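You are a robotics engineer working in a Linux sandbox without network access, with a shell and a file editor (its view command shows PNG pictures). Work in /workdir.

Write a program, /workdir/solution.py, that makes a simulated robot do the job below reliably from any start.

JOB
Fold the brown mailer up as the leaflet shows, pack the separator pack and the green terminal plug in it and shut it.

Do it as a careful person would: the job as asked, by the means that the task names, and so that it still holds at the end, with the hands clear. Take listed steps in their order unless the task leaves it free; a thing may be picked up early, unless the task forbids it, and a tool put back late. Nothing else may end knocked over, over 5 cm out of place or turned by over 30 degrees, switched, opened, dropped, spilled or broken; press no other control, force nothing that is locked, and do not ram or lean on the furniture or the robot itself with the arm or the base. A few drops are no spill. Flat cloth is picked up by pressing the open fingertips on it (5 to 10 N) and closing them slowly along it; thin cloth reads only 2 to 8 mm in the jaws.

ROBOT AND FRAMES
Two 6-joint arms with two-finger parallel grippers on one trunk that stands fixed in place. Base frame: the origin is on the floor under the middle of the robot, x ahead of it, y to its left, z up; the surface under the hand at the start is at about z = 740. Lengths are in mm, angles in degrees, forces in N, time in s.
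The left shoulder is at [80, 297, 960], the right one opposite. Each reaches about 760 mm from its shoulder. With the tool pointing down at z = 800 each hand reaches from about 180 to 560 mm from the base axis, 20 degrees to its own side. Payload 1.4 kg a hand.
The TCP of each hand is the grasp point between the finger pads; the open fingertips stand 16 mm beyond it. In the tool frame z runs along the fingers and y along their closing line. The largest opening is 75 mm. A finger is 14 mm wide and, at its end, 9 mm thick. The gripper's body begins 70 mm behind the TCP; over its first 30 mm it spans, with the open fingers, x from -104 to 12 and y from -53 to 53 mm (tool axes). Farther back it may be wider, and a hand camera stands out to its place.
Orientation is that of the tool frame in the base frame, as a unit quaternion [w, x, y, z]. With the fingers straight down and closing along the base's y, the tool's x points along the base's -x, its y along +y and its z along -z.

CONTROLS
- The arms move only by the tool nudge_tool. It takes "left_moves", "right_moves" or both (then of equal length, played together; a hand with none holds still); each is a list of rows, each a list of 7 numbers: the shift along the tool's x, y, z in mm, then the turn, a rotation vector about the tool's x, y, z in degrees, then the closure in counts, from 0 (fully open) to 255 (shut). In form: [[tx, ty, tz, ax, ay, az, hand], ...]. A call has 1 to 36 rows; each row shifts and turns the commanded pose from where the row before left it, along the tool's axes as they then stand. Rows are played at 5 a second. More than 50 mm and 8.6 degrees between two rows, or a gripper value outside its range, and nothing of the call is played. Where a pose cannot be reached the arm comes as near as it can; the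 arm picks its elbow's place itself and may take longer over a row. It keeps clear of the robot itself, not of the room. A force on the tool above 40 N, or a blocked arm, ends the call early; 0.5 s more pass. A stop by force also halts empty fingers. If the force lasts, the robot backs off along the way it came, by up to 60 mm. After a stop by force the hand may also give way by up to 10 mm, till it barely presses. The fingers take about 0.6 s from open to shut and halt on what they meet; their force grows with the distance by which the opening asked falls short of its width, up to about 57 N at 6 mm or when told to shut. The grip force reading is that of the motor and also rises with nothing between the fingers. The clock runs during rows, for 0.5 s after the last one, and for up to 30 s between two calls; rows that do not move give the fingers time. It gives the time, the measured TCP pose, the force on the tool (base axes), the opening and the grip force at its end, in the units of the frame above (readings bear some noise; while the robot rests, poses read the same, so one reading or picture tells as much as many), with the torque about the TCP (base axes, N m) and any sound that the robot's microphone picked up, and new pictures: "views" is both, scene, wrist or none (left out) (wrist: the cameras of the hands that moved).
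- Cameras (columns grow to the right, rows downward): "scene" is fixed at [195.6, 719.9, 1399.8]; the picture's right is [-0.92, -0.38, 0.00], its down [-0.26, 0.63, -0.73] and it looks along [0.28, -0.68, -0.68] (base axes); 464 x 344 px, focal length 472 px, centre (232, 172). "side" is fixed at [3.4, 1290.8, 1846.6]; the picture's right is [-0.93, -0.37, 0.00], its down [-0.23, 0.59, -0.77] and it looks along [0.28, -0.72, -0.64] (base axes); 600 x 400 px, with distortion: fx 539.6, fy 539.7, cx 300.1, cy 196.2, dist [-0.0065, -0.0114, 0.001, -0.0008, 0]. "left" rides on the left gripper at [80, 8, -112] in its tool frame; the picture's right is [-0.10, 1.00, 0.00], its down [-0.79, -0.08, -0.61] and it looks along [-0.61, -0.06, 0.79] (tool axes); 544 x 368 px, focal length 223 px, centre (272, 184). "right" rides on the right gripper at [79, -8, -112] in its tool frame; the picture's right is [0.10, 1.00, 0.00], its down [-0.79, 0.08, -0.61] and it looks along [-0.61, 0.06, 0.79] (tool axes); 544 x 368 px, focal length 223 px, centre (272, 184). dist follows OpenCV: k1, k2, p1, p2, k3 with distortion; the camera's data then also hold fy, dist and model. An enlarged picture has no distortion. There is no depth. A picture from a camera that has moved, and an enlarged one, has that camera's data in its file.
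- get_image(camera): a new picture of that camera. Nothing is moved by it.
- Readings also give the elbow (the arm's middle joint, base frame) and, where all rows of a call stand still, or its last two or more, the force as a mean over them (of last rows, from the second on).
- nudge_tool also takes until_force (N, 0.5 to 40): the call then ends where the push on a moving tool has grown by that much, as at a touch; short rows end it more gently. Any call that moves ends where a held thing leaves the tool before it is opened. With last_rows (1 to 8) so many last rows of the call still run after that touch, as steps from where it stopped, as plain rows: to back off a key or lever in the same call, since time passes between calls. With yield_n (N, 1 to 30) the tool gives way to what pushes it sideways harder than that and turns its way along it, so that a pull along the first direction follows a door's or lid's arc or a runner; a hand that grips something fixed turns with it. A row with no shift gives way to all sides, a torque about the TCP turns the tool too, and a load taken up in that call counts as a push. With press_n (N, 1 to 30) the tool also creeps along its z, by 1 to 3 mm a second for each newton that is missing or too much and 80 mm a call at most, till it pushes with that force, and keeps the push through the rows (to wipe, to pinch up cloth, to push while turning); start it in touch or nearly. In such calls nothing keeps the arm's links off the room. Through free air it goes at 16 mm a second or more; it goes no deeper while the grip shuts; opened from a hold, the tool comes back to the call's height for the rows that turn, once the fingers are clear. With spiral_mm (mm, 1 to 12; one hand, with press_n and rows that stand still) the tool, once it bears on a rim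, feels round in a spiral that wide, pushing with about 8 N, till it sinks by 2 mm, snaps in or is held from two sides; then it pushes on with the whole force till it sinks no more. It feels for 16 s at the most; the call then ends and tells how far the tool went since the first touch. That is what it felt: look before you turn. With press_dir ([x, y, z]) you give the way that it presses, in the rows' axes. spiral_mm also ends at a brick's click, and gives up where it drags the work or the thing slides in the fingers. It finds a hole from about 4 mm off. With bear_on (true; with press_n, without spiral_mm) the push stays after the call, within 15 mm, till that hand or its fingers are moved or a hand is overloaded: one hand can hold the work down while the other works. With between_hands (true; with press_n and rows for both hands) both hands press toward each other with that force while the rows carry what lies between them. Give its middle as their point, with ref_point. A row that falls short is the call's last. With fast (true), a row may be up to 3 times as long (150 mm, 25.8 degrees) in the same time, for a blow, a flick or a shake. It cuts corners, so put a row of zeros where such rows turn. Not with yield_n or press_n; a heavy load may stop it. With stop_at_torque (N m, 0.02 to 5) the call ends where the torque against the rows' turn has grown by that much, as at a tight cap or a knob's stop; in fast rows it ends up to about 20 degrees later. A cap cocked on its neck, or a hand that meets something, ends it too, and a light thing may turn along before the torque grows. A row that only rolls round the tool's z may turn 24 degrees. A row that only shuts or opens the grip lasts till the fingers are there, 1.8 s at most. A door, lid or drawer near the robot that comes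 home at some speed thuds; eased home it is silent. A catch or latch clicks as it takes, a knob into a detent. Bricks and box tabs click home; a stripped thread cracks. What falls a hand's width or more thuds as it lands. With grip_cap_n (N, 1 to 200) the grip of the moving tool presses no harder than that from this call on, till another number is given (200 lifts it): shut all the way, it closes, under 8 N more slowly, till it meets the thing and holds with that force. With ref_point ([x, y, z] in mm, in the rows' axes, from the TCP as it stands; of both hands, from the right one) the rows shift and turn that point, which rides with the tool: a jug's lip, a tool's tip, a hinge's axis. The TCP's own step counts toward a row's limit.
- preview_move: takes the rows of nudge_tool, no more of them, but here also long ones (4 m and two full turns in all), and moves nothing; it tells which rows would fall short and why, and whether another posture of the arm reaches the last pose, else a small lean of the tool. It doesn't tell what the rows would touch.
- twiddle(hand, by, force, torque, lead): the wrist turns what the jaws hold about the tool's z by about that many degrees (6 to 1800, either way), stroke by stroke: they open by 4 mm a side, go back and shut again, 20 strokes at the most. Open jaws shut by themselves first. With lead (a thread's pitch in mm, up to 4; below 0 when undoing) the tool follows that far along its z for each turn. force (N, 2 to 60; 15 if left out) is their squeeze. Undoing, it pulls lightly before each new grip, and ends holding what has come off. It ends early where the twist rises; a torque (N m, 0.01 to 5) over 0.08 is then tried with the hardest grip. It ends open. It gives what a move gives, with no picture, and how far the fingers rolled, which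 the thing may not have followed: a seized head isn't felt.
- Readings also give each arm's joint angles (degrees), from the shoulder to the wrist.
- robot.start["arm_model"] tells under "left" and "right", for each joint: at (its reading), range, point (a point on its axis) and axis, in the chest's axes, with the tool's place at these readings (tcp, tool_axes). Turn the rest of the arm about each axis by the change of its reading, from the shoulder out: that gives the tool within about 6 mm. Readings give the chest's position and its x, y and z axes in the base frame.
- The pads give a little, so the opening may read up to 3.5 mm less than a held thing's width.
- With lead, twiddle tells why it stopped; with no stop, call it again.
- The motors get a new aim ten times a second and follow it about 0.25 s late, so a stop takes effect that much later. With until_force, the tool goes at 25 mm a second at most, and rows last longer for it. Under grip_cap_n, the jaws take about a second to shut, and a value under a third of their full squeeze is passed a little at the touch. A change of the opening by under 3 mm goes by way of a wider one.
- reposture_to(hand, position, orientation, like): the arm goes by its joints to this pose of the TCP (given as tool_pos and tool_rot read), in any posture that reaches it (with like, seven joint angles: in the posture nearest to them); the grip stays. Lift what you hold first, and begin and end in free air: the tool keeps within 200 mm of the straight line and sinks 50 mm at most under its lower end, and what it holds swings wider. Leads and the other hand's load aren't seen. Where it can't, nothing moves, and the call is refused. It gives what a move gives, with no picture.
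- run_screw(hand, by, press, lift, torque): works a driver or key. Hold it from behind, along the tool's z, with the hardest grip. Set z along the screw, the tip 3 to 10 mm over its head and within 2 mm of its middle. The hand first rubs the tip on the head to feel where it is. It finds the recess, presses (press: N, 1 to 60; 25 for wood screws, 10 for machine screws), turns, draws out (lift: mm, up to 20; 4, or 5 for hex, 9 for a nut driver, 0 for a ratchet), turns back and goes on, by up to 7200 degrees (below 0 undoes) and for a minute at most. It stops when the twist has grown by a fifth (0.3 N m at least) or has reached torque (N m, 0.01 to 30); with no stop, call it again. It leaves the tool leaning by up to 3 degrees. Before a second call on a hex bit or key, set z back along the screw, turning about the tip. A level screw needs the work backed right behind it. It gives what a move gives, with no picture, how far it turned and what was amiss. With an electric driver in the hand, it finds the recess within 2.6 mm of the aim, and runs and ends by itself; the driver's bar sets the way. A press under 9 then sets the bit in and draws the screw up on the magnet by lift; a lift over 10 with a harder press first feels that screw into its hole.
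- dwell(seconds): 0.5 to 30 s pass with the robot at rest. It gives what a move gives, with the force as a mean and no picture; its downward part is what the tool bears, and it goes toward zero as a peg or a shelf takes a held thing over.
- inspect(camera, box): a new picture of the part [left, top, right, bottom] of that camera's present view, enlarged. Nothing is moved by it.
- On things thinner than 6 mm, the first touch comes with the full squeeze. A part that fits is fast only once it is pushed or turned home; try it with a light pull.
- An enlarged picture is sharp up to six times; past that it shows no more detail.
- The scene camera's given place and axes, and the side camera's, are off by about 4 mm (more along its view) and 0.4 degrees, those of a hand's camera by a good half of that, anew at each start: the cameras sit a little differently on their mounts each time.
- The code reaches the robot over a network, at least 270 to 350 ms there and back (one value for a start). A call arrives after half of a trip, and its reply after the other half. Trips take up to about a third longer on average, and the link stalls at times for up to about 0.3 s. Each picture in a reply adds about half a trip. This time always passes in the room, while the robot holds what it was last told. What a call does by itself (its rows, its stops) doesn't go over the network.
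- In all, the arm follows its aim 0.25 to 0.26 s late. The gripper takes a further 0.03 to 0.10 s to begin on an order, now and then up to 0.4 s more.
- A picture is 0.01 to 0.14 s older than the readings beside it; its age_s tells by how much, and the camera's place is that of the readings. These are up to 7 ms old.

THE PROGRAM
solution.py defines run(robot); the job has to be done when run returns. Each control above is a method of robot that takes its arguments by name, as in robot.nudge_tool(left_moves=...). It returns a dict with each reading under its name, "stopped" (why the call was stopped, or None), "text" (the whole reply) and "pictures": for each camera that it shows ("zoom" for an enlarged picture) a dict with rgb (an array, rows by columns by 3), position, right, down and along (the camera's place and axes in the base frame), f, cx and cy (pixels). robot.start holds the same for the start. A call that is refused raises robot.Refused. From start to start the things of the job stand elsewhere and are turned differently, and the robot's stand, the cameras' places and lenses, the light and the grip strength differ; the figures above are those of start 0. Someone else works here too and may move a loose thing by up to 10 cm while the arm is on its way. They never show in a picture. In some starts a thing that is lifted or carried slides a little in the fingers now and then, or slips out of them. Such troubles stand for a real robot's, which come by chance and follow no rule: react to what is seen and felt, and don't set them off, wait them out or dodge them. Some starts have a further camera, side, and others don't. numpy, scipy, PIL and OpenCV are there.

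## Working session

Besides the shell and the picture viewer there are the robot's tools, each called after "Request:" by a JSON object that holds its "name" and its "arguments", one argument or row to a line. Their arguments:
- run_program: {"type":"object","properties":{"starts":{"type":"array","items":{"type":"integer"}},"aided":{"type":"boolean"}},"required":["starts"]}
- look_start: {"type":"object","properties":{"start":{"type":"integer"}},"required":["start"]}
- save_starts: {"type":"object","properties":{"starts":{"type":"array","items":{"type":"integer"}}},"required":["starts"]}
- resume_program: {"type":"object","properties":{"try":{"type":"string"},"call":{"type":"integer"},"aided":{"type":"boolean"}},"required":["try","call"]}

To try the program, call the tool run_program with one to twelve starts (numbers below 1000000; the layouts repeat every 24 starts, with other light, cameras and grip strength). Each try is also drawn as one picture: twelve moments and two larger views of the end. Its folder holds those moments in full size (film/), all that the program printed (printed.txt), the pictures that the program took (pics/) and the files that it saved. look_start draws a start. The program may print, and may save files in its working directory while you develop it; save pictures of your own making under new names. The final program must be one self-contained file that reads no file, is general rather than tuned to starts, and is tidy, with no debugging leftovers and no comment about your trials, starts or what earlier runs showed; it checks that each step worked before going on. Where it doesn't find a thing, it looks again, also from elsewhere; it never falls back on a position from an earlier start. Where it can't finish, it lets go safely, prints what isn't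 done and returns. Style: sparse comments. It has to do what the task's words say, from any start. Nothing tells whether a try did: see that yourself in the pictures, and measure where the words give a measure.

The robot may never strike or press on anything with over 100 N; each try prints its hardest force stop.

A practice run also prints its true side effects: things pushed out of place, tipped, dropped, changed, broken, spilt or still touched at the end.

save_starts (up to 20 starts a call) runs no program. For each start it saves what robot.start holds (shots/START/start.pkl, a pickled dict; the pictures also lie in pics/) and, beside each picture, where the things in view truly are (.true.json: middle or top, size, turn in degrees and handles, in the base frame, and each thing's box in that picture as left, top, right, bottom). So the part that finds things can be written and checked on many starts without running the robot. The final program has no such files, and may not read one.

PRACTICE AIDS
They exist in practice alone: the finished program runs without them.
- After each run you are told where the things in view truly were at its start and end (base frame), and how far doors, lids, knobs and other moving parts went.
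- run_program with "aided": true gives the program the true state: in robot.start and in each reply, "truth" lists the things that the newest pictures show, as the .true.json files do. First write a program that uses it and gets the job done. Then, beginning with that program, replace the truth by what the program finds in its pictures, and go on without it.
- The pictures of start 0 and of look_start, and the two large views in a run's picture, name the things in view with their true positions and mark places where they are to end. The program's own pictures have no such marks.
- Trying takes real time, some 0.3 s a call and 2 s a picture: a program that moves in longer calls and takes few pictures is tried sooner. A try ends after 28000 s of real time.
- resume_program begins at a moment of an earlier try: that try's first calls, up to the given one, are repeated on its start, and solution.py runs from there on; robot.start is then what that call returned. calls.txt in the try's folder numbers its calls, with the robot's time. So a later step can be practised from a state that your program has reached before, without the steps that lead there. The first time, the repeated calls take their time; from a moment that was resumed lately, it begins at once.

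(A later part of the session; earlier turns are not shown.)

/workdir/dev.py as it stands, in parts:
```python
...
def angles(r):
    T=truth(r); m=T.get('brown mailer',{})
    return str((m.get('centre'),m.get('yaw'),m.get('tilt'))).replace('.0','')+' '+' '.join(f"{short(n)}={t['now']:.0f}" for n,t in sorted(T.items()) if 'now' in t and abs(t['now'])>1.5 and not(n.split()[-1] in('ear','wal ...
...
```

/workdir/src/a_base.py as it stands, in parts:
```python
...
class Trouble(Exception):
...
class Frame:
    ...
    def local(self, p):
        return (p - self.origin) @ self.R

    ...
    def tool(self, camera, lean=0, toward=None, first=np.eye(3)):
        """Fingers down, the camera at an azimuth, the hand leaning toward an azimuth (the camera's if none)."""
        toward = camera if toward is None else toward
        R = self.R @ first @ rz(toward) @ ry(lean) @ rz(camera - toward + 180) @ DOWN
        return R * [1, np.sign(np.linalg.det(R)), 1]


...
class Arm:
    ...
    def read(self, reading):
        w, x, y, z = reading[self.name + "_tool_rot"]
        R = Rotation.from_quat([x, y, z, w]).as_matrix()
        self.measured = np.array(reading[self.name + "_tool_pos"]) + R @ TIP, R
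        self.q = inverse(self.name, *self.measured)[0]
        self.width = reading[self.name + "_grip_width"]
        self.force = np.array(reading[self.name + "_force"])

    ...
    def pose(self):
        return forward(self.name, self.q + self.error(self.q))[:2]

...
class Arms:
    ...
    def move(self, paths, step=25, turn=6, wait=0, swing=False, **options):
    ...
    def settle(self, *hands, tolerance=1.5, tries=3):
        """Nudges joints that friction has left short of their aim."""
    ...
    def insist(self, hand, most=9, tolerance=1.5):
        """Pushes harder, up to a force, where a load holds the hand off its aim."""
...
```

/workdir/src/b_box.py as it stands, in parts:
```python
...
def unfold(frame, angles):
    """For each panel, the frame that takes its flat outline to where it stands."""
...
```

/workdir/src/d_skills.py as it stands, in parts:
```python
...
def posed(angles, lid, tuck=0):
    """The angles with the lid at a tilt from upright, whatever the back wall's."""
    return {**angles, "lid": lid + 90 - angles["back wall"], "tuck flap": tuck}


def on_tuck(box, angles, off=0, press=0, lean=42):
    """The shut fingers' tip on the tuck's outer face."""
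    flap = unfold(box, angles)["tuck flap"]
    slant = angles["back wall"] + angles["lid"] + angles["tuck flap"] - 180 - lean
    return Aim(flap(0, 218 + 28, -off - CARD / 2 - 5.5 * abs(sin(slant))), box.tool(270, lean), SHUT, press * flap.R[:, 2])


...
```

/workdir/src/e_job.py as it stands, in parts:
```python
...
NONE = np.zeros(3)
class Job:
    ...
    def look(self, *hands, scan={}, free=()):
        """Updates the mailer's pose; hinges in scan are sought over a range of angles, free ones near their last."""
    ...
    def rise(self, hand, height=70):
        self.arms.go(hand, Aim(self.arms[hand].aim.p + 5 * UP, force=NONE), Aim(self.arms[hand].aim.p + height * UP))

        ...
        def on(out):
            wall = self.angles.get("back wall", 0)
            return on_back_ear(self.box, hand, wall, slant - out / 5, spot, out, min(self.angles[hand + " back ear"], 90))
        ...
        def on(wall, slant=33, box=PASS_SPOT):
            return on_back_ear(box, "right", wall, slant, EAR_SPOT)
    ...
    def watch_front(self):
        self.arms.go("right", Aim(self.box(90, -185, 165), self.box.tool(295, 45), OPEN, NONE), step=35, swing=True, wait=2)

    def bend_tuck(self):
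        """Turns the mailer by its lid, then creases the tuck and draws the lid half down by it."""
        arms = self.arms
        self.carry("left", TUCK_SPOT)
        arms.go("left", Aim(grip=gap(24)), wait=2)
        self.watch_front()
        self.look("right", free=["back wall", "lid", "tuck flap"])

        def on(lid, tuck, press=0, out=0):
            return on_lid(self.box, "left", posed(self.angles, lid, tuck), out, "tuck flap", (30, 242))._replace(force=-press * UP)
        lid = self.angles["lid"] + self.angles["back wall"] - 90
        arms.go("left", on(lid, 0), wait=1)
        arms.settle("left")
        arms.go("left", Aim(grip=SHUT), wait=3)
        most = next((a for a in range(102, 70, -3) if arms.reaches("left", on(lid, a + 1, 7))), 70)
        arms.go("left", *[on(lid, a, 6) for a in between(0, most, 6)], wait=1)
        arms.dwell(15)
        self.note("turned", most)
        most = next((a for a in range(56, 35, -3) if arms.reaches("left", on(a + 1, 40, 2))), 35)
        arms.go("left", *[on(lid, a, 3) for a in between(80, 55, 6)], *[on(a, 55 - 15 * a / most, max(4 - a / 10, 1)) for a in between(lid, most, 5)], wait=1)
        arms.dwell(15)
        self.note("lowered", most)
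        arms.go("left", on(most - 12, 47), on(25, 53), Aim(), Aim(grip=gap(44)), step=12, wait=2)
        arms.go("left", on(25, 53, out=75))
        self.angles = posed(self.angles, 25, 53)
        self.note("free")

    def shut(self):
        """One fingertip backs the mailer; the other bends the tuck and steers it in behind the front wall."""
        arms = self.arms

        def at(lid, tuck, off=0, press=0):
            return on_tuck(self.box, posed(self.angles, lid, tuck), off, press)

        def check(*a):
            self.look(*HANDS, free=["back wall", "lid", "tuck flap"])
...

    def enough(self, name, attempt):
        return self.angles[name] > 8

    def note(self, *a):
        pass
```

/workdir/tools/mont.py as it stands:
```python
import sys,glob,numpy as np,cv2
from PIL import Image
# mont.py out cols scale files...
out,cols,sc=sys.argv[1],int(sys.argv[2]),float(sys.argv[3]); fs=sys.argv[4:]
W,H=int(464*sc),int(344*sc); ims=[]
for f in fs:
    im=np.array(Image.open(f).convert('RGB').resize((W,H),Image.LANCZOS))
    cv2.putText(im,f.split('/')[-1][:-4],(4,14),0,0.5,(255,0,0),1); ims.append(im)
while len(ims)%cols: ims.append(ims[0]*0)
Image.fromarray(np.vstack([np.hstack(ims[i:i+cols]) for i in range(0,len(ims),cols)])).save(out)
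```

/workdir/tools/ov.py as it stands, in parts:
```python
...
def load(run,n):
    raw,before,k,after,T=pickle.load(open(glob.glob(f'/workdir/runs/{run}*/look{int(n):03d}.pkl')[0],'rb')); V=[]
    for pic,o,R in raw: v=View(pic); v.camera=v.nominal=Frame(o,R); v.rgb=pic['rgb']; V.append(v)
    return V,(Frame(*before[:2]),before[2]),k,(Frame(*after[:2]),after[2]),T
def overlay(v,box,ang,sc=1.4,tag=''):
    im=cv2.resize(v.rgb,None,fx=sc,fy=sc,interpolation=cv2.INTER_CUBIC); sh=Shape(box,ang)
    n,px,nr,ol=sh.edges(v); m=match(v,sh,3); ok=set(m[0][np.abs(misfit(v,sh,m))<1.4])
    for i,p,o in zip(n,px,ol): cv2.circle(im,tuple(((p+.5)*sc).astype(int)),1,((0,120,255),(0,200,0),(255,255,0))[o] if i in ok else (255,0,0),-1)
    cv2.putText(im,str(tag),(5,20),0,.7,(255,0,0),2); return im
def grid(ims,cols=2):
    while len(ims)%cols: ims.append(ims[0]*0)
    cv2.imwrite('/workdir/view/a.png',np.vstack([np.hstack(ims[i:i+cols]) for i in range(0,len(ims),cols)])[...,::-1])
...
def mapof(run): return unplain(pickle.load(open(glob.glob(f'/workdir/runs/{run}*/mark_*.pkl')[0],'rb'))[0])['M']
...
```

```bash
cd /workdir; head -12 runs/072_start22/printed.txt | cut -c1-250; ls runs/072_start22/pics/*.png | sed 's/.*\///' | tr '\n' ' '; python3 tools/mont.py view/a.png 3 1.1 $(ls runs/072_start22/pics/*_right.png | tail -8) $(ls runs/072_start22/pics/*_scene.png | tail -1)
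```

```text
START ([486, -86, 741], -39, 0) bw=86 fw=87 llw=94 l=30 rlw=95 rwt=86 tf=52
L41 lr 640 0.77 err[-1.7  2.2] 0.5 | l=28 tf=55 bw=86 | ([486, -86, 741], -39, 0) fw=87 llw=94 l=30 rlw=95 rwt=86 tf=52
L42 lr 559 0.79 err[-1.  -2.4] -0.3 | bw=86 l=29 tf=55 | ([486, -87, 741], -39, 0) bw=86 fw=87 llw=94 l=30 rlw=95 rwt=86 tf=52
   backed [0. 0. 0.] [0. 0. 0.] ([486, -87, 741], -39, 0) bw=86 fw=87 llw=94 l=30 rlw=95 rwt=86 tf=52 w 0.1 74.8 el[-1.9 -0.3 -4.1] F[ 0.9  0.8 -2.2]
L43 lr 451 0.77 err[ 0.2 -1.9] 0.0 | bw=86 l=51 tf=63 | ([486, -87, 741], -39, 0) bw=86 fw=87 llw=94 l=52 rlw=95 rwt=86 tf=61
   down [0. 0. 0.] [0. 0. 0.] ([486, -87, 741], -39, 0) bw=86 fw=87 llw=94 l=52 rlw=95 rwt=86 tf=61 w 0.1 0.0 el[-0.1 -0.1 -0.8] F[-0.4  1.  -3.3] er[-0.5  1.3  1. ] F[-0.3  4.3  0.6]
L44 lr 478 0.83 err[-0.5 -1.6] -0.6 | bw=87 l=52 tf=76 | ([487, -88, 741], -38, 0) bw=86 fw=87 llw=94 l=53 rlw=95 rwt=86 tf=72
   46 78 [0. 0. 0.] [ 0.4 -0.1  0.3] ([487, -88, 741], -38, 0) bw=86 fw=87 llw=94 l=53 rlw=95 rwt=86 tf=72 w 0.1 0.0 el[ 0.7 -0.2  0.3] F[ 0.6 -0.4 -1.2] er[-0.6 -0.5 -0.8] F[-2.  -1.1  3.2]
L45 lr 476 0.82 err[-0.3 -1.2] -0.9 | bw=87 l=52 tf=86 | ([488, -88, 741], -37, 0) bw=86 fw=87 llw=94 l=54 rlw=95 rwt=86 tf=82
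   47 92 [0. 0. 0.] [ 0.7  1.7 -1.3] ([488, -88, 741], -37, 0) bw=86 fw=87 llw=94 l=54 rlw=95 rwt=86 tf=82 w 0.1 0.0 el[ 1.1 -0.   1.2] F[ 0.8  0.3 -3.2] er[-0.3 -1.1 -0.1] F[-1.5 -3.9  1.8]
L46 lr 439 0.77 err[-1.2 -2.6] 0.1 | bw=86 l=57 tf=90 | ([492, -86, 741], -36, 0) bw=86 fw=87 llw=94 l=58 rlw=95 rwt=86 tf=86
   49 105 [ 0.1 -0.8 -0.7] [ 0.7  3.2 -2.4] ([492, -86, 741], -35, 0) bw=85 fw=87 llw=94 l=58 rlw=95 rwt=86 tf=86 w 0.1 0.0 el[0.9 1.8 0.9] F[ 0.1  1.5 -1.4] er[ 0.1 -1.4 -0.2] F[-3.3 -5.1  2.3]
749_scene.png 752_scene.png 753_left.png 754_right.png 757_left.png 758_right.png 766_left.png 767_right.png 768_scene.png 774_left.png 775_right.png 776_scene.png 781_left.png 782_right.png 783_scene.png 788_left.png 789_right.png 790_scene.png 798_left.png 799_right.png 800_scene.png 809_left.png 810_right.png 811_scene.png 820_left.png 821_right.png 822_scene.png 829_left.png 830_right.png 831_scene.png 834_scene.png 837_scene.png 843_scene.png 846_scene.png 848_scene.png 
```

View /workdir/view/a.png

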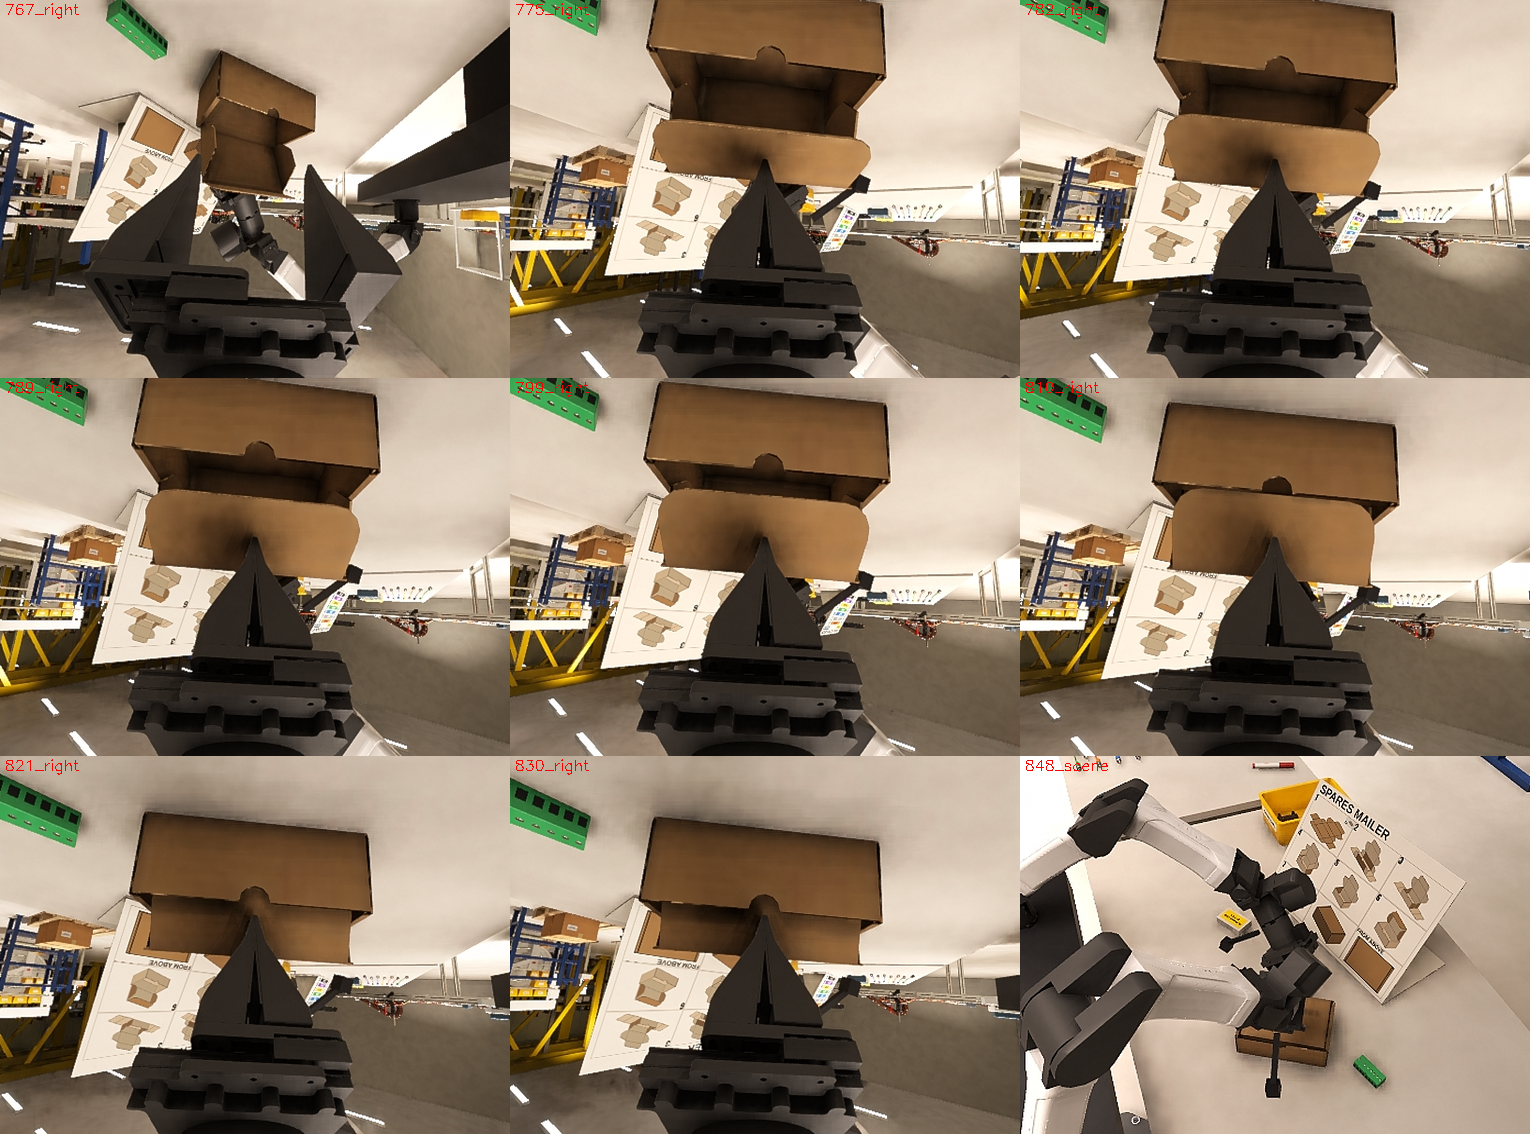

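```bash
cd /workdir
cat tools/ov.py
```

```text
# overlay of saved looks: ov.py run n n n ...
exec(open('/workdir/dev.py').read())
def load(run,n):
    raw,before,k,after,T=pickle.load(open(glob.glob(f'/workdir/runs/{run}*/look{int(n):03d}.pkl')[0],'rb')); V=[]
    for pic,o,R in raw: v=View(pic); v.camera=v.nominal=Frame(o,R); v.rgb=pic['rgb']; V.append(v)
    return V,(Frame(*before[:2]),before[2]),k,(Frame(*after[:2]),after[2]),T
def overlay(v,box,ang,sc=1.4,tag=''):
    im=cv2.resize(v.rgb,None,fx=sc,fy=sc,interpolation=cv2.INTER_CUBIC); sh=Shape(box,ang)
    n,px,nr,ol=sh.edges(v); m=match(v,sh,3); ok=set(m[0][np.abs(misfit(v,sh,m))<1.4])
    for i,p,o in zip(n,px,ol): cv2.circle(im,tuple(((p+.5)*sc).astype(int)),1,((0,120,255),(0,200,0),(255,255,0))[o] if i in ok else (255,0,0),-1)
    cv2.putText(im,str(tag),(5,20),0,.7,(255,0,0),2); return im
def grid(ims,cols=2):
    while len(ims)%cols: ims.append(ims[0]*0)
    cv2.imwrite('/workdir/view/a.png',np.vstack([np.hstack(ims[i:i+cols]) for i in range(0,len(ims),cols)])[...,::-1])
def relook(run,n,M=None,shift=(0,0,0),**kw):
    V,b,k,a,T=load(run,n); J=Job.__new__(Job); J.box,J.angles=b[0].sub(*shift),b[1]; J.views=lambda *h:V; k={**k,**kw}; out=J.look(**k); e=''; r={'truth':list(T.values())}
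    if M and 'brown mailer' in T: F=M(r); e=f"err{F.local(J.box.origin)[:2]} {wrap(azimuth(J.box.R[:,0])-azimuth(F.R[:,0])):.1f}"
    print(n,out[0],f'{out[1]:.2f}',e,' '.join(f"{short(n)}={J.angles.get(n,0):.1f}/{T.get(n,{}).get('now','?')}" for n in [*k.get('scan',()),*k.get('free',())])); return V,J
def mapof(run): return unplain(pickle.load(open(glob.glob(f'/workdir/runs/{run}*/mark_*.pkl')[0],'rb'))[0])['M']
if __name__=='__main__' and len(sys.argv)>2:
    ims=[]
    for n in sys.argv[2:]:
        V,b,k,a,T=load(sys.argv[1],n); track(V,*a); ims+=[overlay(v,*a,tag=n) for v in V]
    grid(ims)
```

```bash
cd /workdir; cat > /tmp/l1.py <<'E'
__name__='x'
exec(open('/workdir/tools/ov.py').read())
M=mapof('072')
def tipof(box,ang): return box.local(unfold(box,ang)['tuck flap'](0,272,0))[1:]
ims=[]
for run,ns in (('072',range(43,50)),):
  for n in ns:
    V,b,k,a,T=load(run,n); true=tipof(WORLD,{k:T[k]['now'] if k in T else 86 for k in('back wall','lid','tuck flap')})
    for name,use in (('lr',V),('r',V[1:])):
        J=Job.__new__(Job); J.box,J.angles=b[0],dict(b[1]); J.views=lambda *h:use
        for v in V: v.camera=v.nominal
        t=time.time(); c=J.look(scan={k:(J.angles[k]-12,J.angles[k]+12) for k in('lid','tuck flap','lid')},free=[])
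        print(n,name,c[0],round(c[1],2),[round(J.angles[k],1) for k in('back wall','lid','tuck flap')],[T[k]['now'] for k in('lid','tuck flap')],tipof(J.box,J.angles),true,round(time.time()-t,1))
    if n in(45,46,47,48): ims+=[overlay(v,J.box,J.angles,1.2,n) for v in V]
grid(ims)
E
python3 /tmp/l1.py
```

```text
43 lr 437 0.75 [np.float64(85.6), np.float64(51.4), np.float64(63.5)] [51.7, 60.7] [-69.  113.1] [-69.9 115.1] 1.2
43 r 246 0.72 [np.float64(85.6), np.float64(51.5), np.float64(63.6)] [51.7, 60.7] [-69.  112.7] [-69.9 115.1] 0.7
44 lr 480 0.83 [np.float64(86.2), np.float64(52.0), np.float64(76.0)] [52.9, 72.5] [-65.1 100.1] [-66.4 102.3] 1.1
44 r 268 0.8 [np.float64(86.2), np.float64(52.2), np.float64(75.4)] [52.9, 72.5] [-65.6 100.1] [-66.4 102.3] 0.7
45 lr 473 0.82 [np.float64(86.5), np.float64(53.0), np.float64(86.6)] [54.2, 82.1] [-59.9  89.7] [-61.8  92.3] 1.3
45 r 271 0.83 [np.float64(86.5), np.float64(53.2), np.float64(85.7)] [54.2, 82.1] [-60.6  89.9] [-61.8  92.3] 0.7
46 lr 461 0.78 [np.float64(87.1), np.float64(56.0), np.float64(89.1)] [57.8, 85.5] [-60.2  80.8] [-61.2  82.5] 1.3
46 r 264 0.79 [np.float64(87.1), np.float64(56.1), np.float64(88.8)] [57.8, 85.5] [-60.5  80.7] [-61.2  82.5] 0.6
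47 lr 399 0.84 [np.float64(86.4), np.float64(64.0), np.float64(97.1)] [65.1, 97.6] [-54.3  62.4] [-52.9  62. ] 1.1
47 r 175 0.88 [np.float64(86.4), np.float64(64.1), np.float64(97.3)] [65.1, 97.6] [-54.1  62.2] [-52.9  62. ] 0.7
48 lr 348 0.87 [np.float64(86.9), np.float64(74.4), np.float64(98.7)] [76.1, 95.2] [-51.7  41. ] [-53.3  41.3] 1.2
48 r 129 0.95 [np.float64(86.9), np.float64(74.4), np.float64(96.9)] [76.1, 95.2] [-53.4  41.4] [-53.3  41.3] 0.7
49 lr 317 0.8 [np.float64(90.4), np.float64(73.6), np.float64(106.6)] [79.0, 94.2] [-46.9  35.8] [-53.1  35.8] 1.5
49 r 118 0.92 [np.float64(90.4), np.float64(70.4), np.float64(109.2)] [79.0, 94.2] [-45.7  41.3] [-53.1  35.8] 0.8
```

View /workdir/view/a.png

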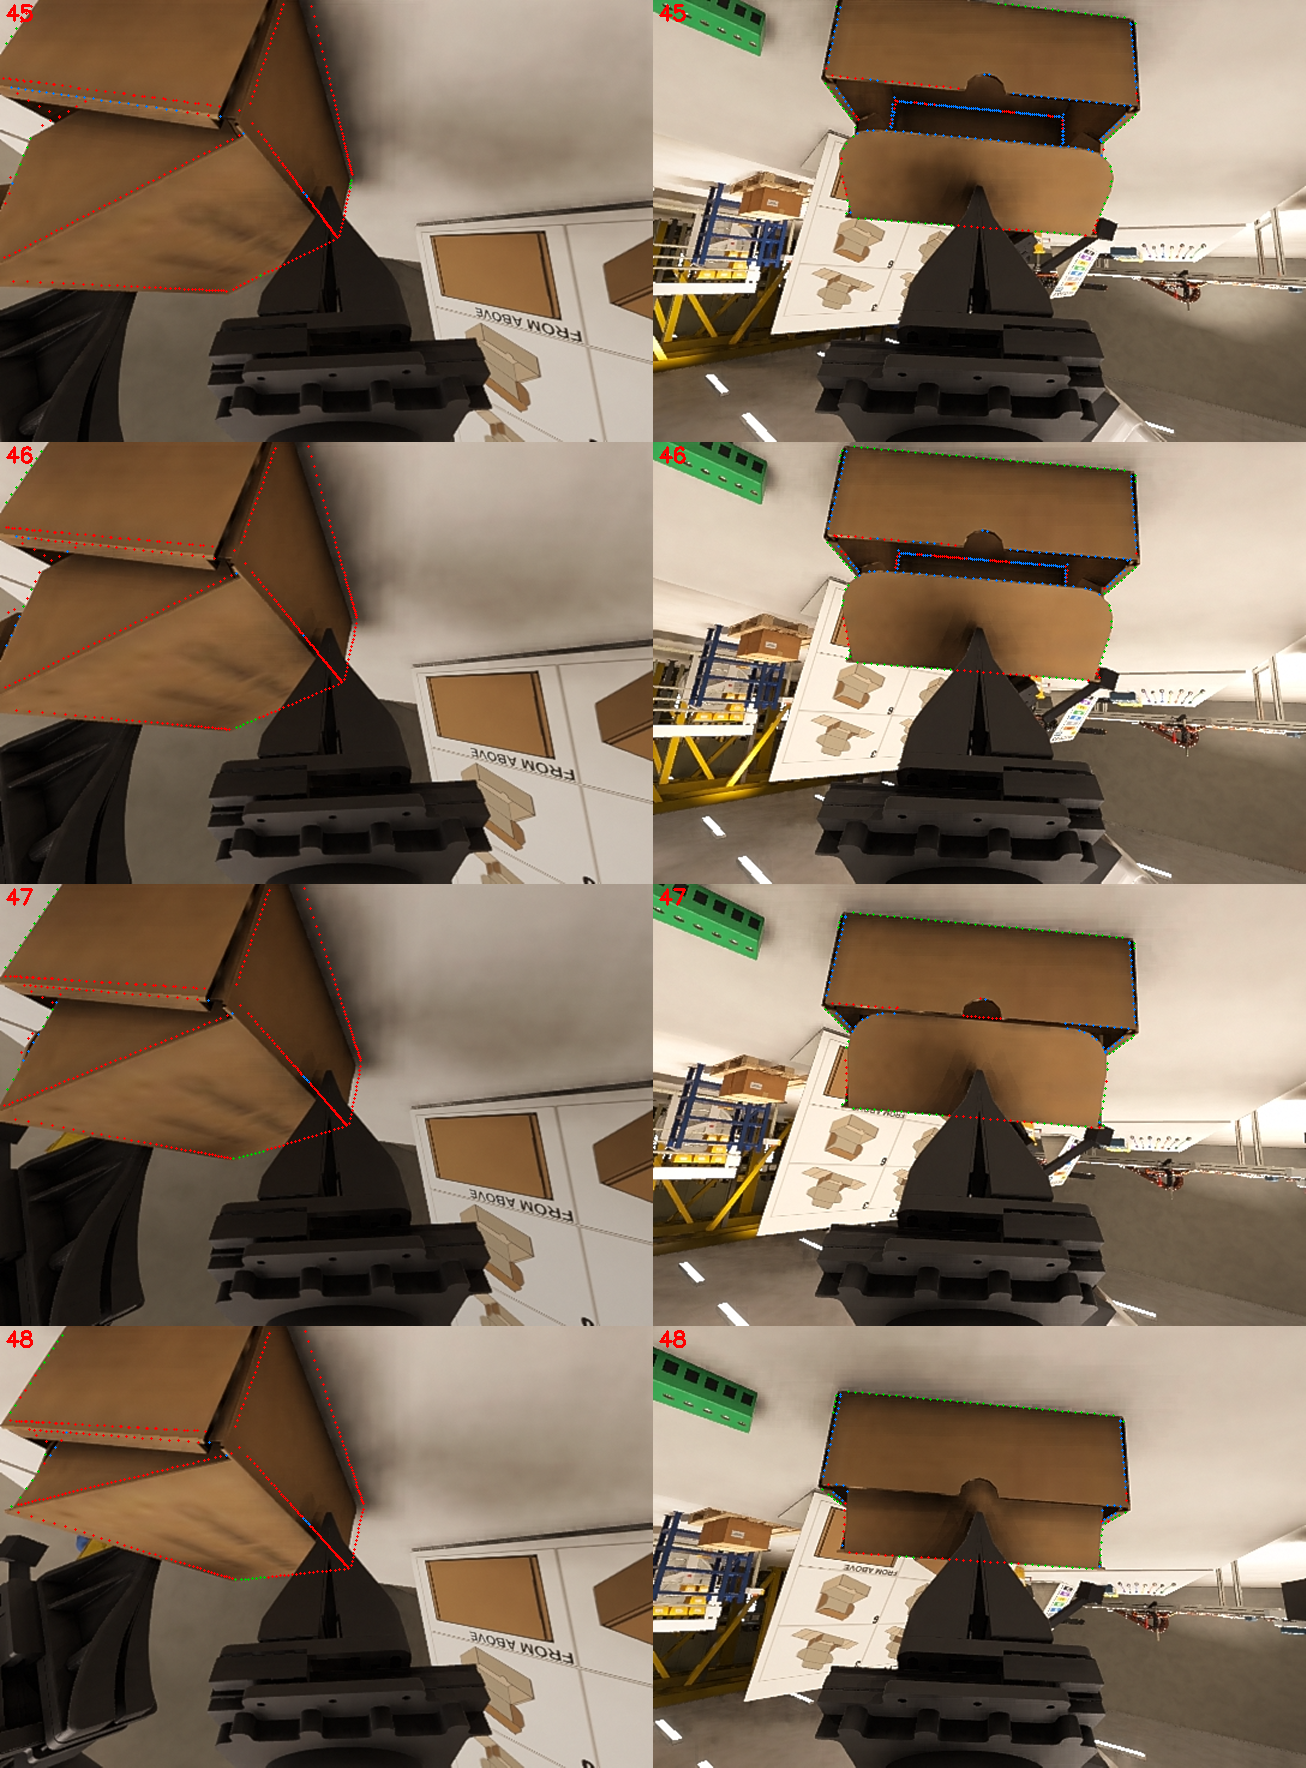

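```bash
cd /workdir; python3 - <<'E'
s=open('src/e_job.py').read()
a=s.index('    def shut('); b=s.index('    def enough(')
s=s[:a]+'''    def lid_tilt(self):
        return self.angles["lid"] + self.angles["back wall"] - 90

    def tuck_tip(self):
        return self.box.local(unfold(self.box, self.angles)["tuck flap"](0, 272, 0))

    def look_at_lid(self):
        self.arms.go("left", Aim(self.box(-130, 0, 225), self.box.tool(180, 40), OPEN, NONE), swing=True, wait=2)
        self.watch_front()
        self.look(*HANDS, scan={"lid": (0, 100), "tuck flap": (30, 100)}, free=["back wall"])

    def steer(self, lid, tuck):
        """Moves the fingertip on the tuck by as much as the seen angles are off the wanted ones."""
        arms, wanted = self.arms, posed(self.angles, lid, tuck)
        shift = on_tuck(self.box, wanted).p - on_tuck(self.box, self.angles).p
        arms.go("right", Aim(arms["right"].pose()[0] + shift, force=None), step=5, wait=1)
        for hand in HANDS:
            arms.insist(hand)
        self.angles = wanted
        self.look("right", scan={name: (wanted[name] - 15, wanted[name] + 15) for name in ("lid", "tuck flap")})
        self.note(lid, tuck, self.tuck_tip(), arms["left"].aim.force @ self.box.R, arms["right"].aim.force @ self.box.R)

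    def tuck_in(self):
        """One fingertip backs the mailer; the other bends the tuck and steers it in behind the front wall."""
        arms = self.arms
        arms.go("left", Aim(self.box(-70, 100, 150), self.box.tool(180, 42, 150), SHUT), Aim(self.box(4, 82, 50)), wait=1)
        arms.go("left", Aim(self.box(4, 58, 48)), step=6, wait=1)
        arms.settle("left")
        self.look(*HANDS, free=["back wall", "lid", "tuck flap"])
        arms.go("right", on_tuck(self.box, self.angles, 35), on_tuck(self.box, self.angles, 5), wait=1)
        arms.settle("right")
        arms.go("right", on_tuck(self.box, self.angles), wait=1)
        lid = max(self.lid_tilt() + 2, 44)
        self.steer(lid, self.angles["tuck flap"] + 10)
        self.steer(lid, 88)
        for _ in range(4):
            self.steer(lid + 2, 110)
            if self.tuck_tip()[1] > -47:
                self.steer(62, 109)
                self.steer(72, 101)
                break
        arms.move({"right": [on_tuck(self.box, self.angles, 12), Aim(self.box(0, -80, 120))], "left": [Aim(force=NONE)]}, step=6, wait=2)
        arms.go("left", Aim(self.box(-10, 85, 60)), Aim(self.box(-90, 90, 170)))

    def shut(self):
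        arms = self.arms
        arms.go("left", Aim(self.box(-140, -50, 215)))
        for _ in range(6):
            self.look_at_lid()
            if self.lid_tilt() > 87:
                return
            if self.lid_tilt() < 66:
                self.tuck_in()
                continue
            arms.go("right", Aim(self.box(0, -33, 130), self.box.tool(270, 35), SHUT), Aim(self.box(0, -33, 100)))
            arms.go("right", Aim(self.box(0, -33, 58)), step=6, wait=1)
            arms.insist("right", 7)
            self.rise("right")
        raise Trouble("the lid would not stay shut")

'''+s[b:]
s=s.replace('''        lid = self.angles["lid"] + self.angles["back wall"] - 90
        arms.go("left", on(lid, 0)''','''        lid = self.lid_tilt()
        arms.go("left", on(lid, 0)''')
open('src/e_job.py','w').write(s)
s=open('src/d_skills.py').read()
s=s.replace("def on_tuck(box, angles, off=0, press=0, lean=42)","def on_tuck(box, angles, off=0, lean=42)").replace("218 + 28,","218 + 33,").replace("SHUT, press * flap.R[:, 2])","SHUT)")
open('src/d_skills.py','w').write(s)
E
cat > /tmp/it.py <<'E'
import pickle,json,glob,numpy as np
for s in range(24):
    T={}
    for f in glob.glob(f'/workdir/shots/{s}/**/*.true.json',recursive=True):
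        d=json.load(open(f)); 
        for t in (d if isinstance(d,list) else d.get('things',[])): T[t['name']]=t
    o=f'{s:2d} '
    m=T.get('brown mailer',{}); o+=f"{str(m.get('centre',[0,0])[:2]):16s}{m.get('yaw'):7.0f} "
    for n,F in (('separator pack',(60,300)),('green terminal plug',(60,-300))):
        t=T.get(n)
        if not t: o+='  -- '; continue
        c=np.array(t['centre']); d=c[:2]-F; az=np.degrees(np.arctan2(d[1],d[0]))
        o+=f" | {c[0]:4.0f} {c[1]:5.0f} {c[2]:4.0f} r{np.hypot(*d):4.0f} yaw{t['yaw']:5.0f} rel{(t['yaw']-az+90)%180-90:4.0f}"
    print(o)
print(T['separator pack'],T['green terminal plug'])
E
python3 /tmp/it.py
```

```text
 0 [403.0, 155.0]     -104  |  547   253  751 r 489 yaw  -73 rel -67 |  335  -138  749 r 319 yaw   96 rel  65
 1 [434.0, -81.0]      -86  |  439   273  749 r 380 yaw  173 rel  -3 |  620  -382  749 r 566 yaw  138 rel -34
 2 [412.0, -16.0]       70  |  369   322  749 r 310 yaw -143 rel  33 |  483  -297  749 r 423 yaw   92 rel -88
 3 [353.0, -88.0]      -74  |  385   239  749 r 331 yaw  -57 rel -46 |  540  -348  749 r 482 yaw  -56 rel -50
 4 [442.0, -9.0]      -110  |  488   365  749 r 433 yaw  -32 rel -41 |  474  -227  749 r 420 yaw    5 rel  -5
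 5 [318.0, -19.0]       23  |  451   201  749 r 403 yaw  121 rel -45 |  334  -290  749 r 274 yaw   95 rel -87
 6 [440.0, -86.0]      -84  |  561   171  749 r 517 yaw -100 rel -86 |  341  -320  749 r 282 yaw -149 rel  35
 7 [469.0, -5.0]       144  |  357   368  749 r 305 yaw  137 rel -56 |  442  -306  749 r 382 yaw  157 rel -22
 8 [408.0, -68.0]     -111  |  403   297  749 r 343 yaw -116 rel  65 |  478  -288  749 r 418 yaw  170 rel -12
 9 [478.0, 61.0]       149  |  482   275  749 r 423 yaw  154 rel -23 |  466  -331  749 r 407 yaw  -19 rel -15
10 [431.0, 133.0]     -126  |  579   369  749 r 524 yaw   26 rel  18 |  475  -260  749 r 417 yaw   25 rel  19
11 [427.0, -28.0]      -70  |  687   191  749 r 636 yaw  114 rel -56 |  574  -177  749 r 529 yaw  101 rel  88
12 [404.0, -66.0]      -88  |  494   114  749 r 472 yaw  -82 rel -59 |  329  -353  749 r 274 yaw  175 rel   6
13 [311.0, 144.0]      -92  |  467   443  749 r 431 yaw -107 rel  54 |  278  -158  749 r 260 yaw  115 rel  82
14 [349.0, 155.0]     -113  |  586   332  749 r 527 yaw    3 rel  -0 |  217  -340  749 r 162 yaw  -12 rel   2
15 [376.0, 51.0]      -115  |  512   228  751 r 458 yaw -118 rel  71 |  455  -203  749 r 407 yaw   51 rel  37
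16 [391.0, -41.0]      -38  |  679   243  749 r 622 yaw   -7 rel  -2 |  613  -309  749 r 553 yaw  112 rel -67
17 [427.0, 86.0]      -104  |  342   308  749 r 282 yaw -118 rel  60 |  618  -188  749 r 569 yaw  -70 rel -81
18 [347.0, 98.0]       -65  |  449   315  750 r 389 yaw -180 rel  -2 |  551  -166  749 r 509 yaw   94 rel  79
19 [278.0, -4.0]      -104  |  525   357  749 r 468 yaw  -48 rel -55 |  595  -185  749 r 547 yaw  -51 rel -63
20 [335.0, 25.0]      -115  |  410   242  750 r 355 yaw   92 rel -79 |  443  -221  749 r 391 yaw   31 rel  19
21 [473.0, -40.0]     -157  |  456   230  749 r 402 yaw   46 rel  56 |  451  -345  749 r 394 yaw   -5 rel   2
22 [365.0, -53.0]      -98  |  488   231  749 r 434 yaw  111 rel -60 |  605  -225  749 r 550 yaw  -74 rel -82
23 [370.0, 41.0]      -117  |  644   263  749 r 585 yaw  162 rel -14 |  621  -227  749 r 566 yaw  -92 rel  81
{'name': 'separator pack', 'centre': [644.0, 263.0, 749.0], 'size': [72.0, 44.0, 18.0], 'yaw': 162.0, 'tilt': 0, 'foot_top_z': [740.0, 758.0]} {'name': 'green terminal plug', 'centre': [621.0, -227.0, 749.0], 'size': [61.0, 24.0, 18.0], 'yaw': -92.0, 'tilt': 0, 'foot_top_z': [740.0, 758.0]}
```

Request:
{"name": "resume_program", "arguments": {
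  "try": "071_start22",
  "call": 684,
  "aided": true
}}

```text
start 22: the program ran to its end; ended at 1078 s after 102 calls; force stops 0; side effects: none; picture: runs/073_start22/film.png
truly, at the start (base frame, mm): brown mailer middle [365.0, -53.0, 741.0], turned -98.0 degrees; separator pack middle [488.0, 231.0, 749.0], turned 111.0 degrees; brown mailer inside top [369.0, -54.0, 742.0], turned -98.0 degrees; green terminal plug middle [605.0, -225.0, 749.0], turned -74.0 degrees; brown mailer left front ear middle [298.0, 64.0, 741.0], turned to -0.0 degrees (shut 90.0, open 0.0); brown mailer left wall top middle [385.0, 94.0, 741.0], turned to 0.0 degrees (shut 90.0, open 0.0); brown mailer left outer wall middle [381.0, 62.0, 741.0], turned to -0.0 degrees (shut 90.0, open 0.0); brown mailer left inner wall middle [389.0, 125.0, 741.0], turned to 0.0 degrees (shut 90.0, open 0.0); brown mailer front wall middle [283.0, -42.0, 741.0], turned to 0.0 degrees (shut 90.0, open 0.0); brown mailer left back ear middle [461.0, 42.0, 741.0], turned to 0.0 degrees (shut 90.0, open 0.0); brown mailer back wall middle [448.0, -64.0, 741.0], turned to -0.0 degrees (shut 90.0, open 0.0); brown mailer left lid wing middle [544.0, 23.0, 741.0], turned to 0.0 degrees (shut 90.0, open 0.0); brown mailer right front ear middle [269.0, -148.0, 741.0], turned to -0.0 degrees (shut 90.0, open 0.0); brown mailer right outer wall middle [349.0, -168.0, 741.0], turned to -0.0 degrees (shut 90.0, open 0.0); brown mailer lid middle [529.0, -76.0, 741.0], turned to -0.0 degrees (shut 90.0, open 0.0); brown mailer right inner wall middle [340.0, -231.0, 741.0], turned to 0.0 degrees (shut 90.0, open 0.0)
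truly, at the end (base frame, mm): brown mailer middle [492.0, -87.0, 741.0], turned -36.0 degrees; separator pack middle [496.0, 235.0, 749.0], turned 119.0 degrees; green terminal plug middle [605.0, -226.0, 749.0], turned -73.0 degrees; brown mailer left wall top middle [424.0, -38.0, 801.0], turned to 86.7 degrees (shut 90.0, open 0.0); brown mailer left lid wing middle [434.0, -37.0, 776.0], turned to 93.8 degrees (shut 90.0, open 0.0); brown mailer left outer wall middle [422.0, -37.0, 771.0], turned to 89.5 degrees (shut 90.0, open 0.0); brown mailer left inner wall middle [426.0, -40.0, 772.0], turned to 92.6 degrees (shut 90.0, open 0.0); brown mailer left back ear middle [443.0, -12.0, 771.0], turned to 89.4 degrees (shut 90.0, open 0.0); brown mailer right front ear middle [541.0, -161.0, 771.0], turned to 89.4 degrees (shut 90.0, open 0.0); brown mailer front wall middle [459.0, -132.0, 771.0], turned to 87.1 degrees (shut 90.0, open 0.0); brown mailer lid middle [496.0, -81.0, 799.0], turned to 97.7 degrees (shut 90.0, open 0.0); brown mailer right wall top middle [560.0, -136.0, 801.0], turned to 86.1 degrees (shut 90.0, open 0.0); brown mailer tuck flap middle [463.0, -126.0, 770.0], turned to 81.1 degrees (shut 90.0, open 0.0); brown mailer right inner wall middle [557.0, -134.0, 772.0], turned to 93.2 degrees (shut 90.0, open 0.0); brown mailer right outer wall middle [561.0, -137.0, 771.0], turned to 89.5 degrees (shut 90.0, open 0.0); brown mailer right lid wing middle [557.0, -126.0, 776.0], turned to 95.4 degrees (shut 90.0, open 0.0)
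truly, parts that move: brown mailer left front ear turns from 90 (shut) to 0 (open) degrees: -0 at the start, -0 to 89.4 on the way, 89.4 at the end; brown mailer left wall top turns from 90 (shut) to 0 (open) degrees: 0 at the start, 0 to 86.9 on the way, 86.7 at the end; brown mailer left outer wall turns from 90 (shut) to 0 (open) degrees: -0 at the start, -0 to 89.5 on the way, 89.5 at the end; brown mailer left inner wall turns from 90 (shut) to 0 (open) degrees: 0 at the start, 0 to 92.6 on the way, 92.6 at the end; brown mailer front wall turns from 90 (shut) to 0 (open) degrees: 0 at the start, 0 to 87.2 on the way, 87.1 at the end; brown mailer left back ear turns from 90 (shut) to 0 (open) degrees: 0 at the start, 0 to 89.4 on the way, 89.4 at the end; brown mailer back wall turns from 90 (shut) to 0 (open) degrees: -0 at the start, -0 to 85.5 on the way, 84.5 at the end; brown mailer left lid wing turns from 90 (shut) to 0 (open) degrees: 0 at the start, 0 to 93.9 on the way, 93.8 at the end
START ([486, -86, 741], -39, 0) bw=86 fw=87 llw=94 l=30 rlw=95 rwt=86 tf=52
L41 lr 632 0.77 err[-1.9  2.2] 0.4 | l=27 tf=55 bw=87 | ([486, -86, 741], -39, 0) fw=87 llw=94 l=30 rlw=95 rwt=86 tf=52
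L42 lr 416 0.69 err[-1.  -2.2] 0.1 | bw=86 l=29 tf=55 | ([486, -87, 741], -39, 0) bw=86 fw=87 llw=94 l=30 rlw=95 rwt=86 tf=52
L43 r 259 0.60 err[-0.4 -0.8] 0.0 | l=48 tf=64 | ([486, -88, 741], -39, 0) bw=86 fw=87 llw=94 l=49 rlw=95 rwt=86 tf=62
   44 64.9237281323489 [ -0.  -66.9 117.8] [-1.1  0.3  2.2] [ 0.2  0.3 -1. ] ([486, -88, 741], -39, 0) bw=86 fw=87 llw=94 l=49 rlw=95 rwt=86 tf=62 w 0.2 0.2 el[-0.9 -0.1 -2.5] F[ 5.8  0.9 -0.5] er[0.1 0.7 1.3] F[2.1 3.1 0.3]
L44 r 299 0.84 err[-2.6 -0.4] -0.4 | l=49 tf=88 | ([488, -88, 741], -37, 0) bw=86 fw=87 llw=94 l=49 rlw=95 rwt=86 tf=85
   44 88 [ -0.  -55.7  98.1] [-1.6  0.4  3.6] [ 0.3  1.  -0. ] ([488, -88, 741], -37, 0) bw=86 fw=87 llw=94 l=49 rlw=95 rwt=86 tf=85 w 0.2 0.2 el[-0.5  1.1 -1.4] F[-0.5 -0.  -2.8] er[ 0.8  0.2 -0.8] F[-1.3 -3.8  0.9]
L45 r 233 0.74 err[-2.8  0.8] 0.7 | l=49 tf=101 | ([491, -86, 741], -36, 0) bw=85 fw=87 llw=94 l=50 rlw=95 rwt=86 tf=99
   46 110 [  0.  -46.5  89.2] [-1.5 -0.9  3.8] [-0.1  3.5 -4. ] ([491, -86, 741], -36, 0) bw=85 fw=87 llw=94 l=50 rlw=95 rwt=86 tf=99 w 0.2 0.2 el[-0.5  2.9 -0.7] F[ 1.1  2.5 -2.8] er[1.8 1.8 3.2] F[ 1.7 -2.1  3.9]
L46 r 164 0.92 err[-1.8  0.7] -0.7 | l=68 tf=98 | ([493, -82, 741], -36, 0) bw=85 fw=87 llw=94 l=69 rlw=95 rwt=86 tf=99
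   62 109 [ -0.  -53.1  54.9] [-0.3 -2.9  3. ] [ 1.3  6.4 -6.2] ([494, -82, 741], -36, 0) bw=85 fw=87 llw=94 l=69 rlw=95 rwt=86 tf=99 w 0.2 0.2 el[ 0.   5.4 -0.2] F[ 2.5  5.1 -3.3] er[-0.5 -1.3 -1.4] F[ 0.3 -4.2  4.1]
L47 r 127 0.89 err[-3.1  1.5] -0.5 | l=77 tf=88 | ([496, -82, 741], -36, 0) bw=85 fw=87 llw=94 l=79 rlw=95 rwt=86 tf=94
   72 101 [  0.  -60.   39.6] [ 0.6 -6.6  2.2] [ 0.7  6.2 -6.4] ([495, -82, 741], -36, 0) bw=85 fw=87 llw=94 l=79 rlw=95 rwt=86 tf=94 w 0.2 0.2 el[ 1.4  6.2 -0.2] F[-2.5  6.6 -3.3] er[ 1.2 -2.7 -0.5] F[ 0.7 -5.   5.4]
L48 lr 517 0.78 err[-1.2  1.2] 0.6 | l=80 tf=96 bw=85 | ([491, -87, 741], -36, 0) bw=85 fw=87 llw=94 l=80 rlw=95 rwt=86 tf=93
L49 lr 460 0.92 err[-2.7  0.9] 0.6 | l=96 tf=75 bw=86 | ([492, -87, 741], -36, 0) fw=87 llw=94 l=98 rlw=95 rwt=86 tf=81
MARK shut call 786 t 1076.9
```

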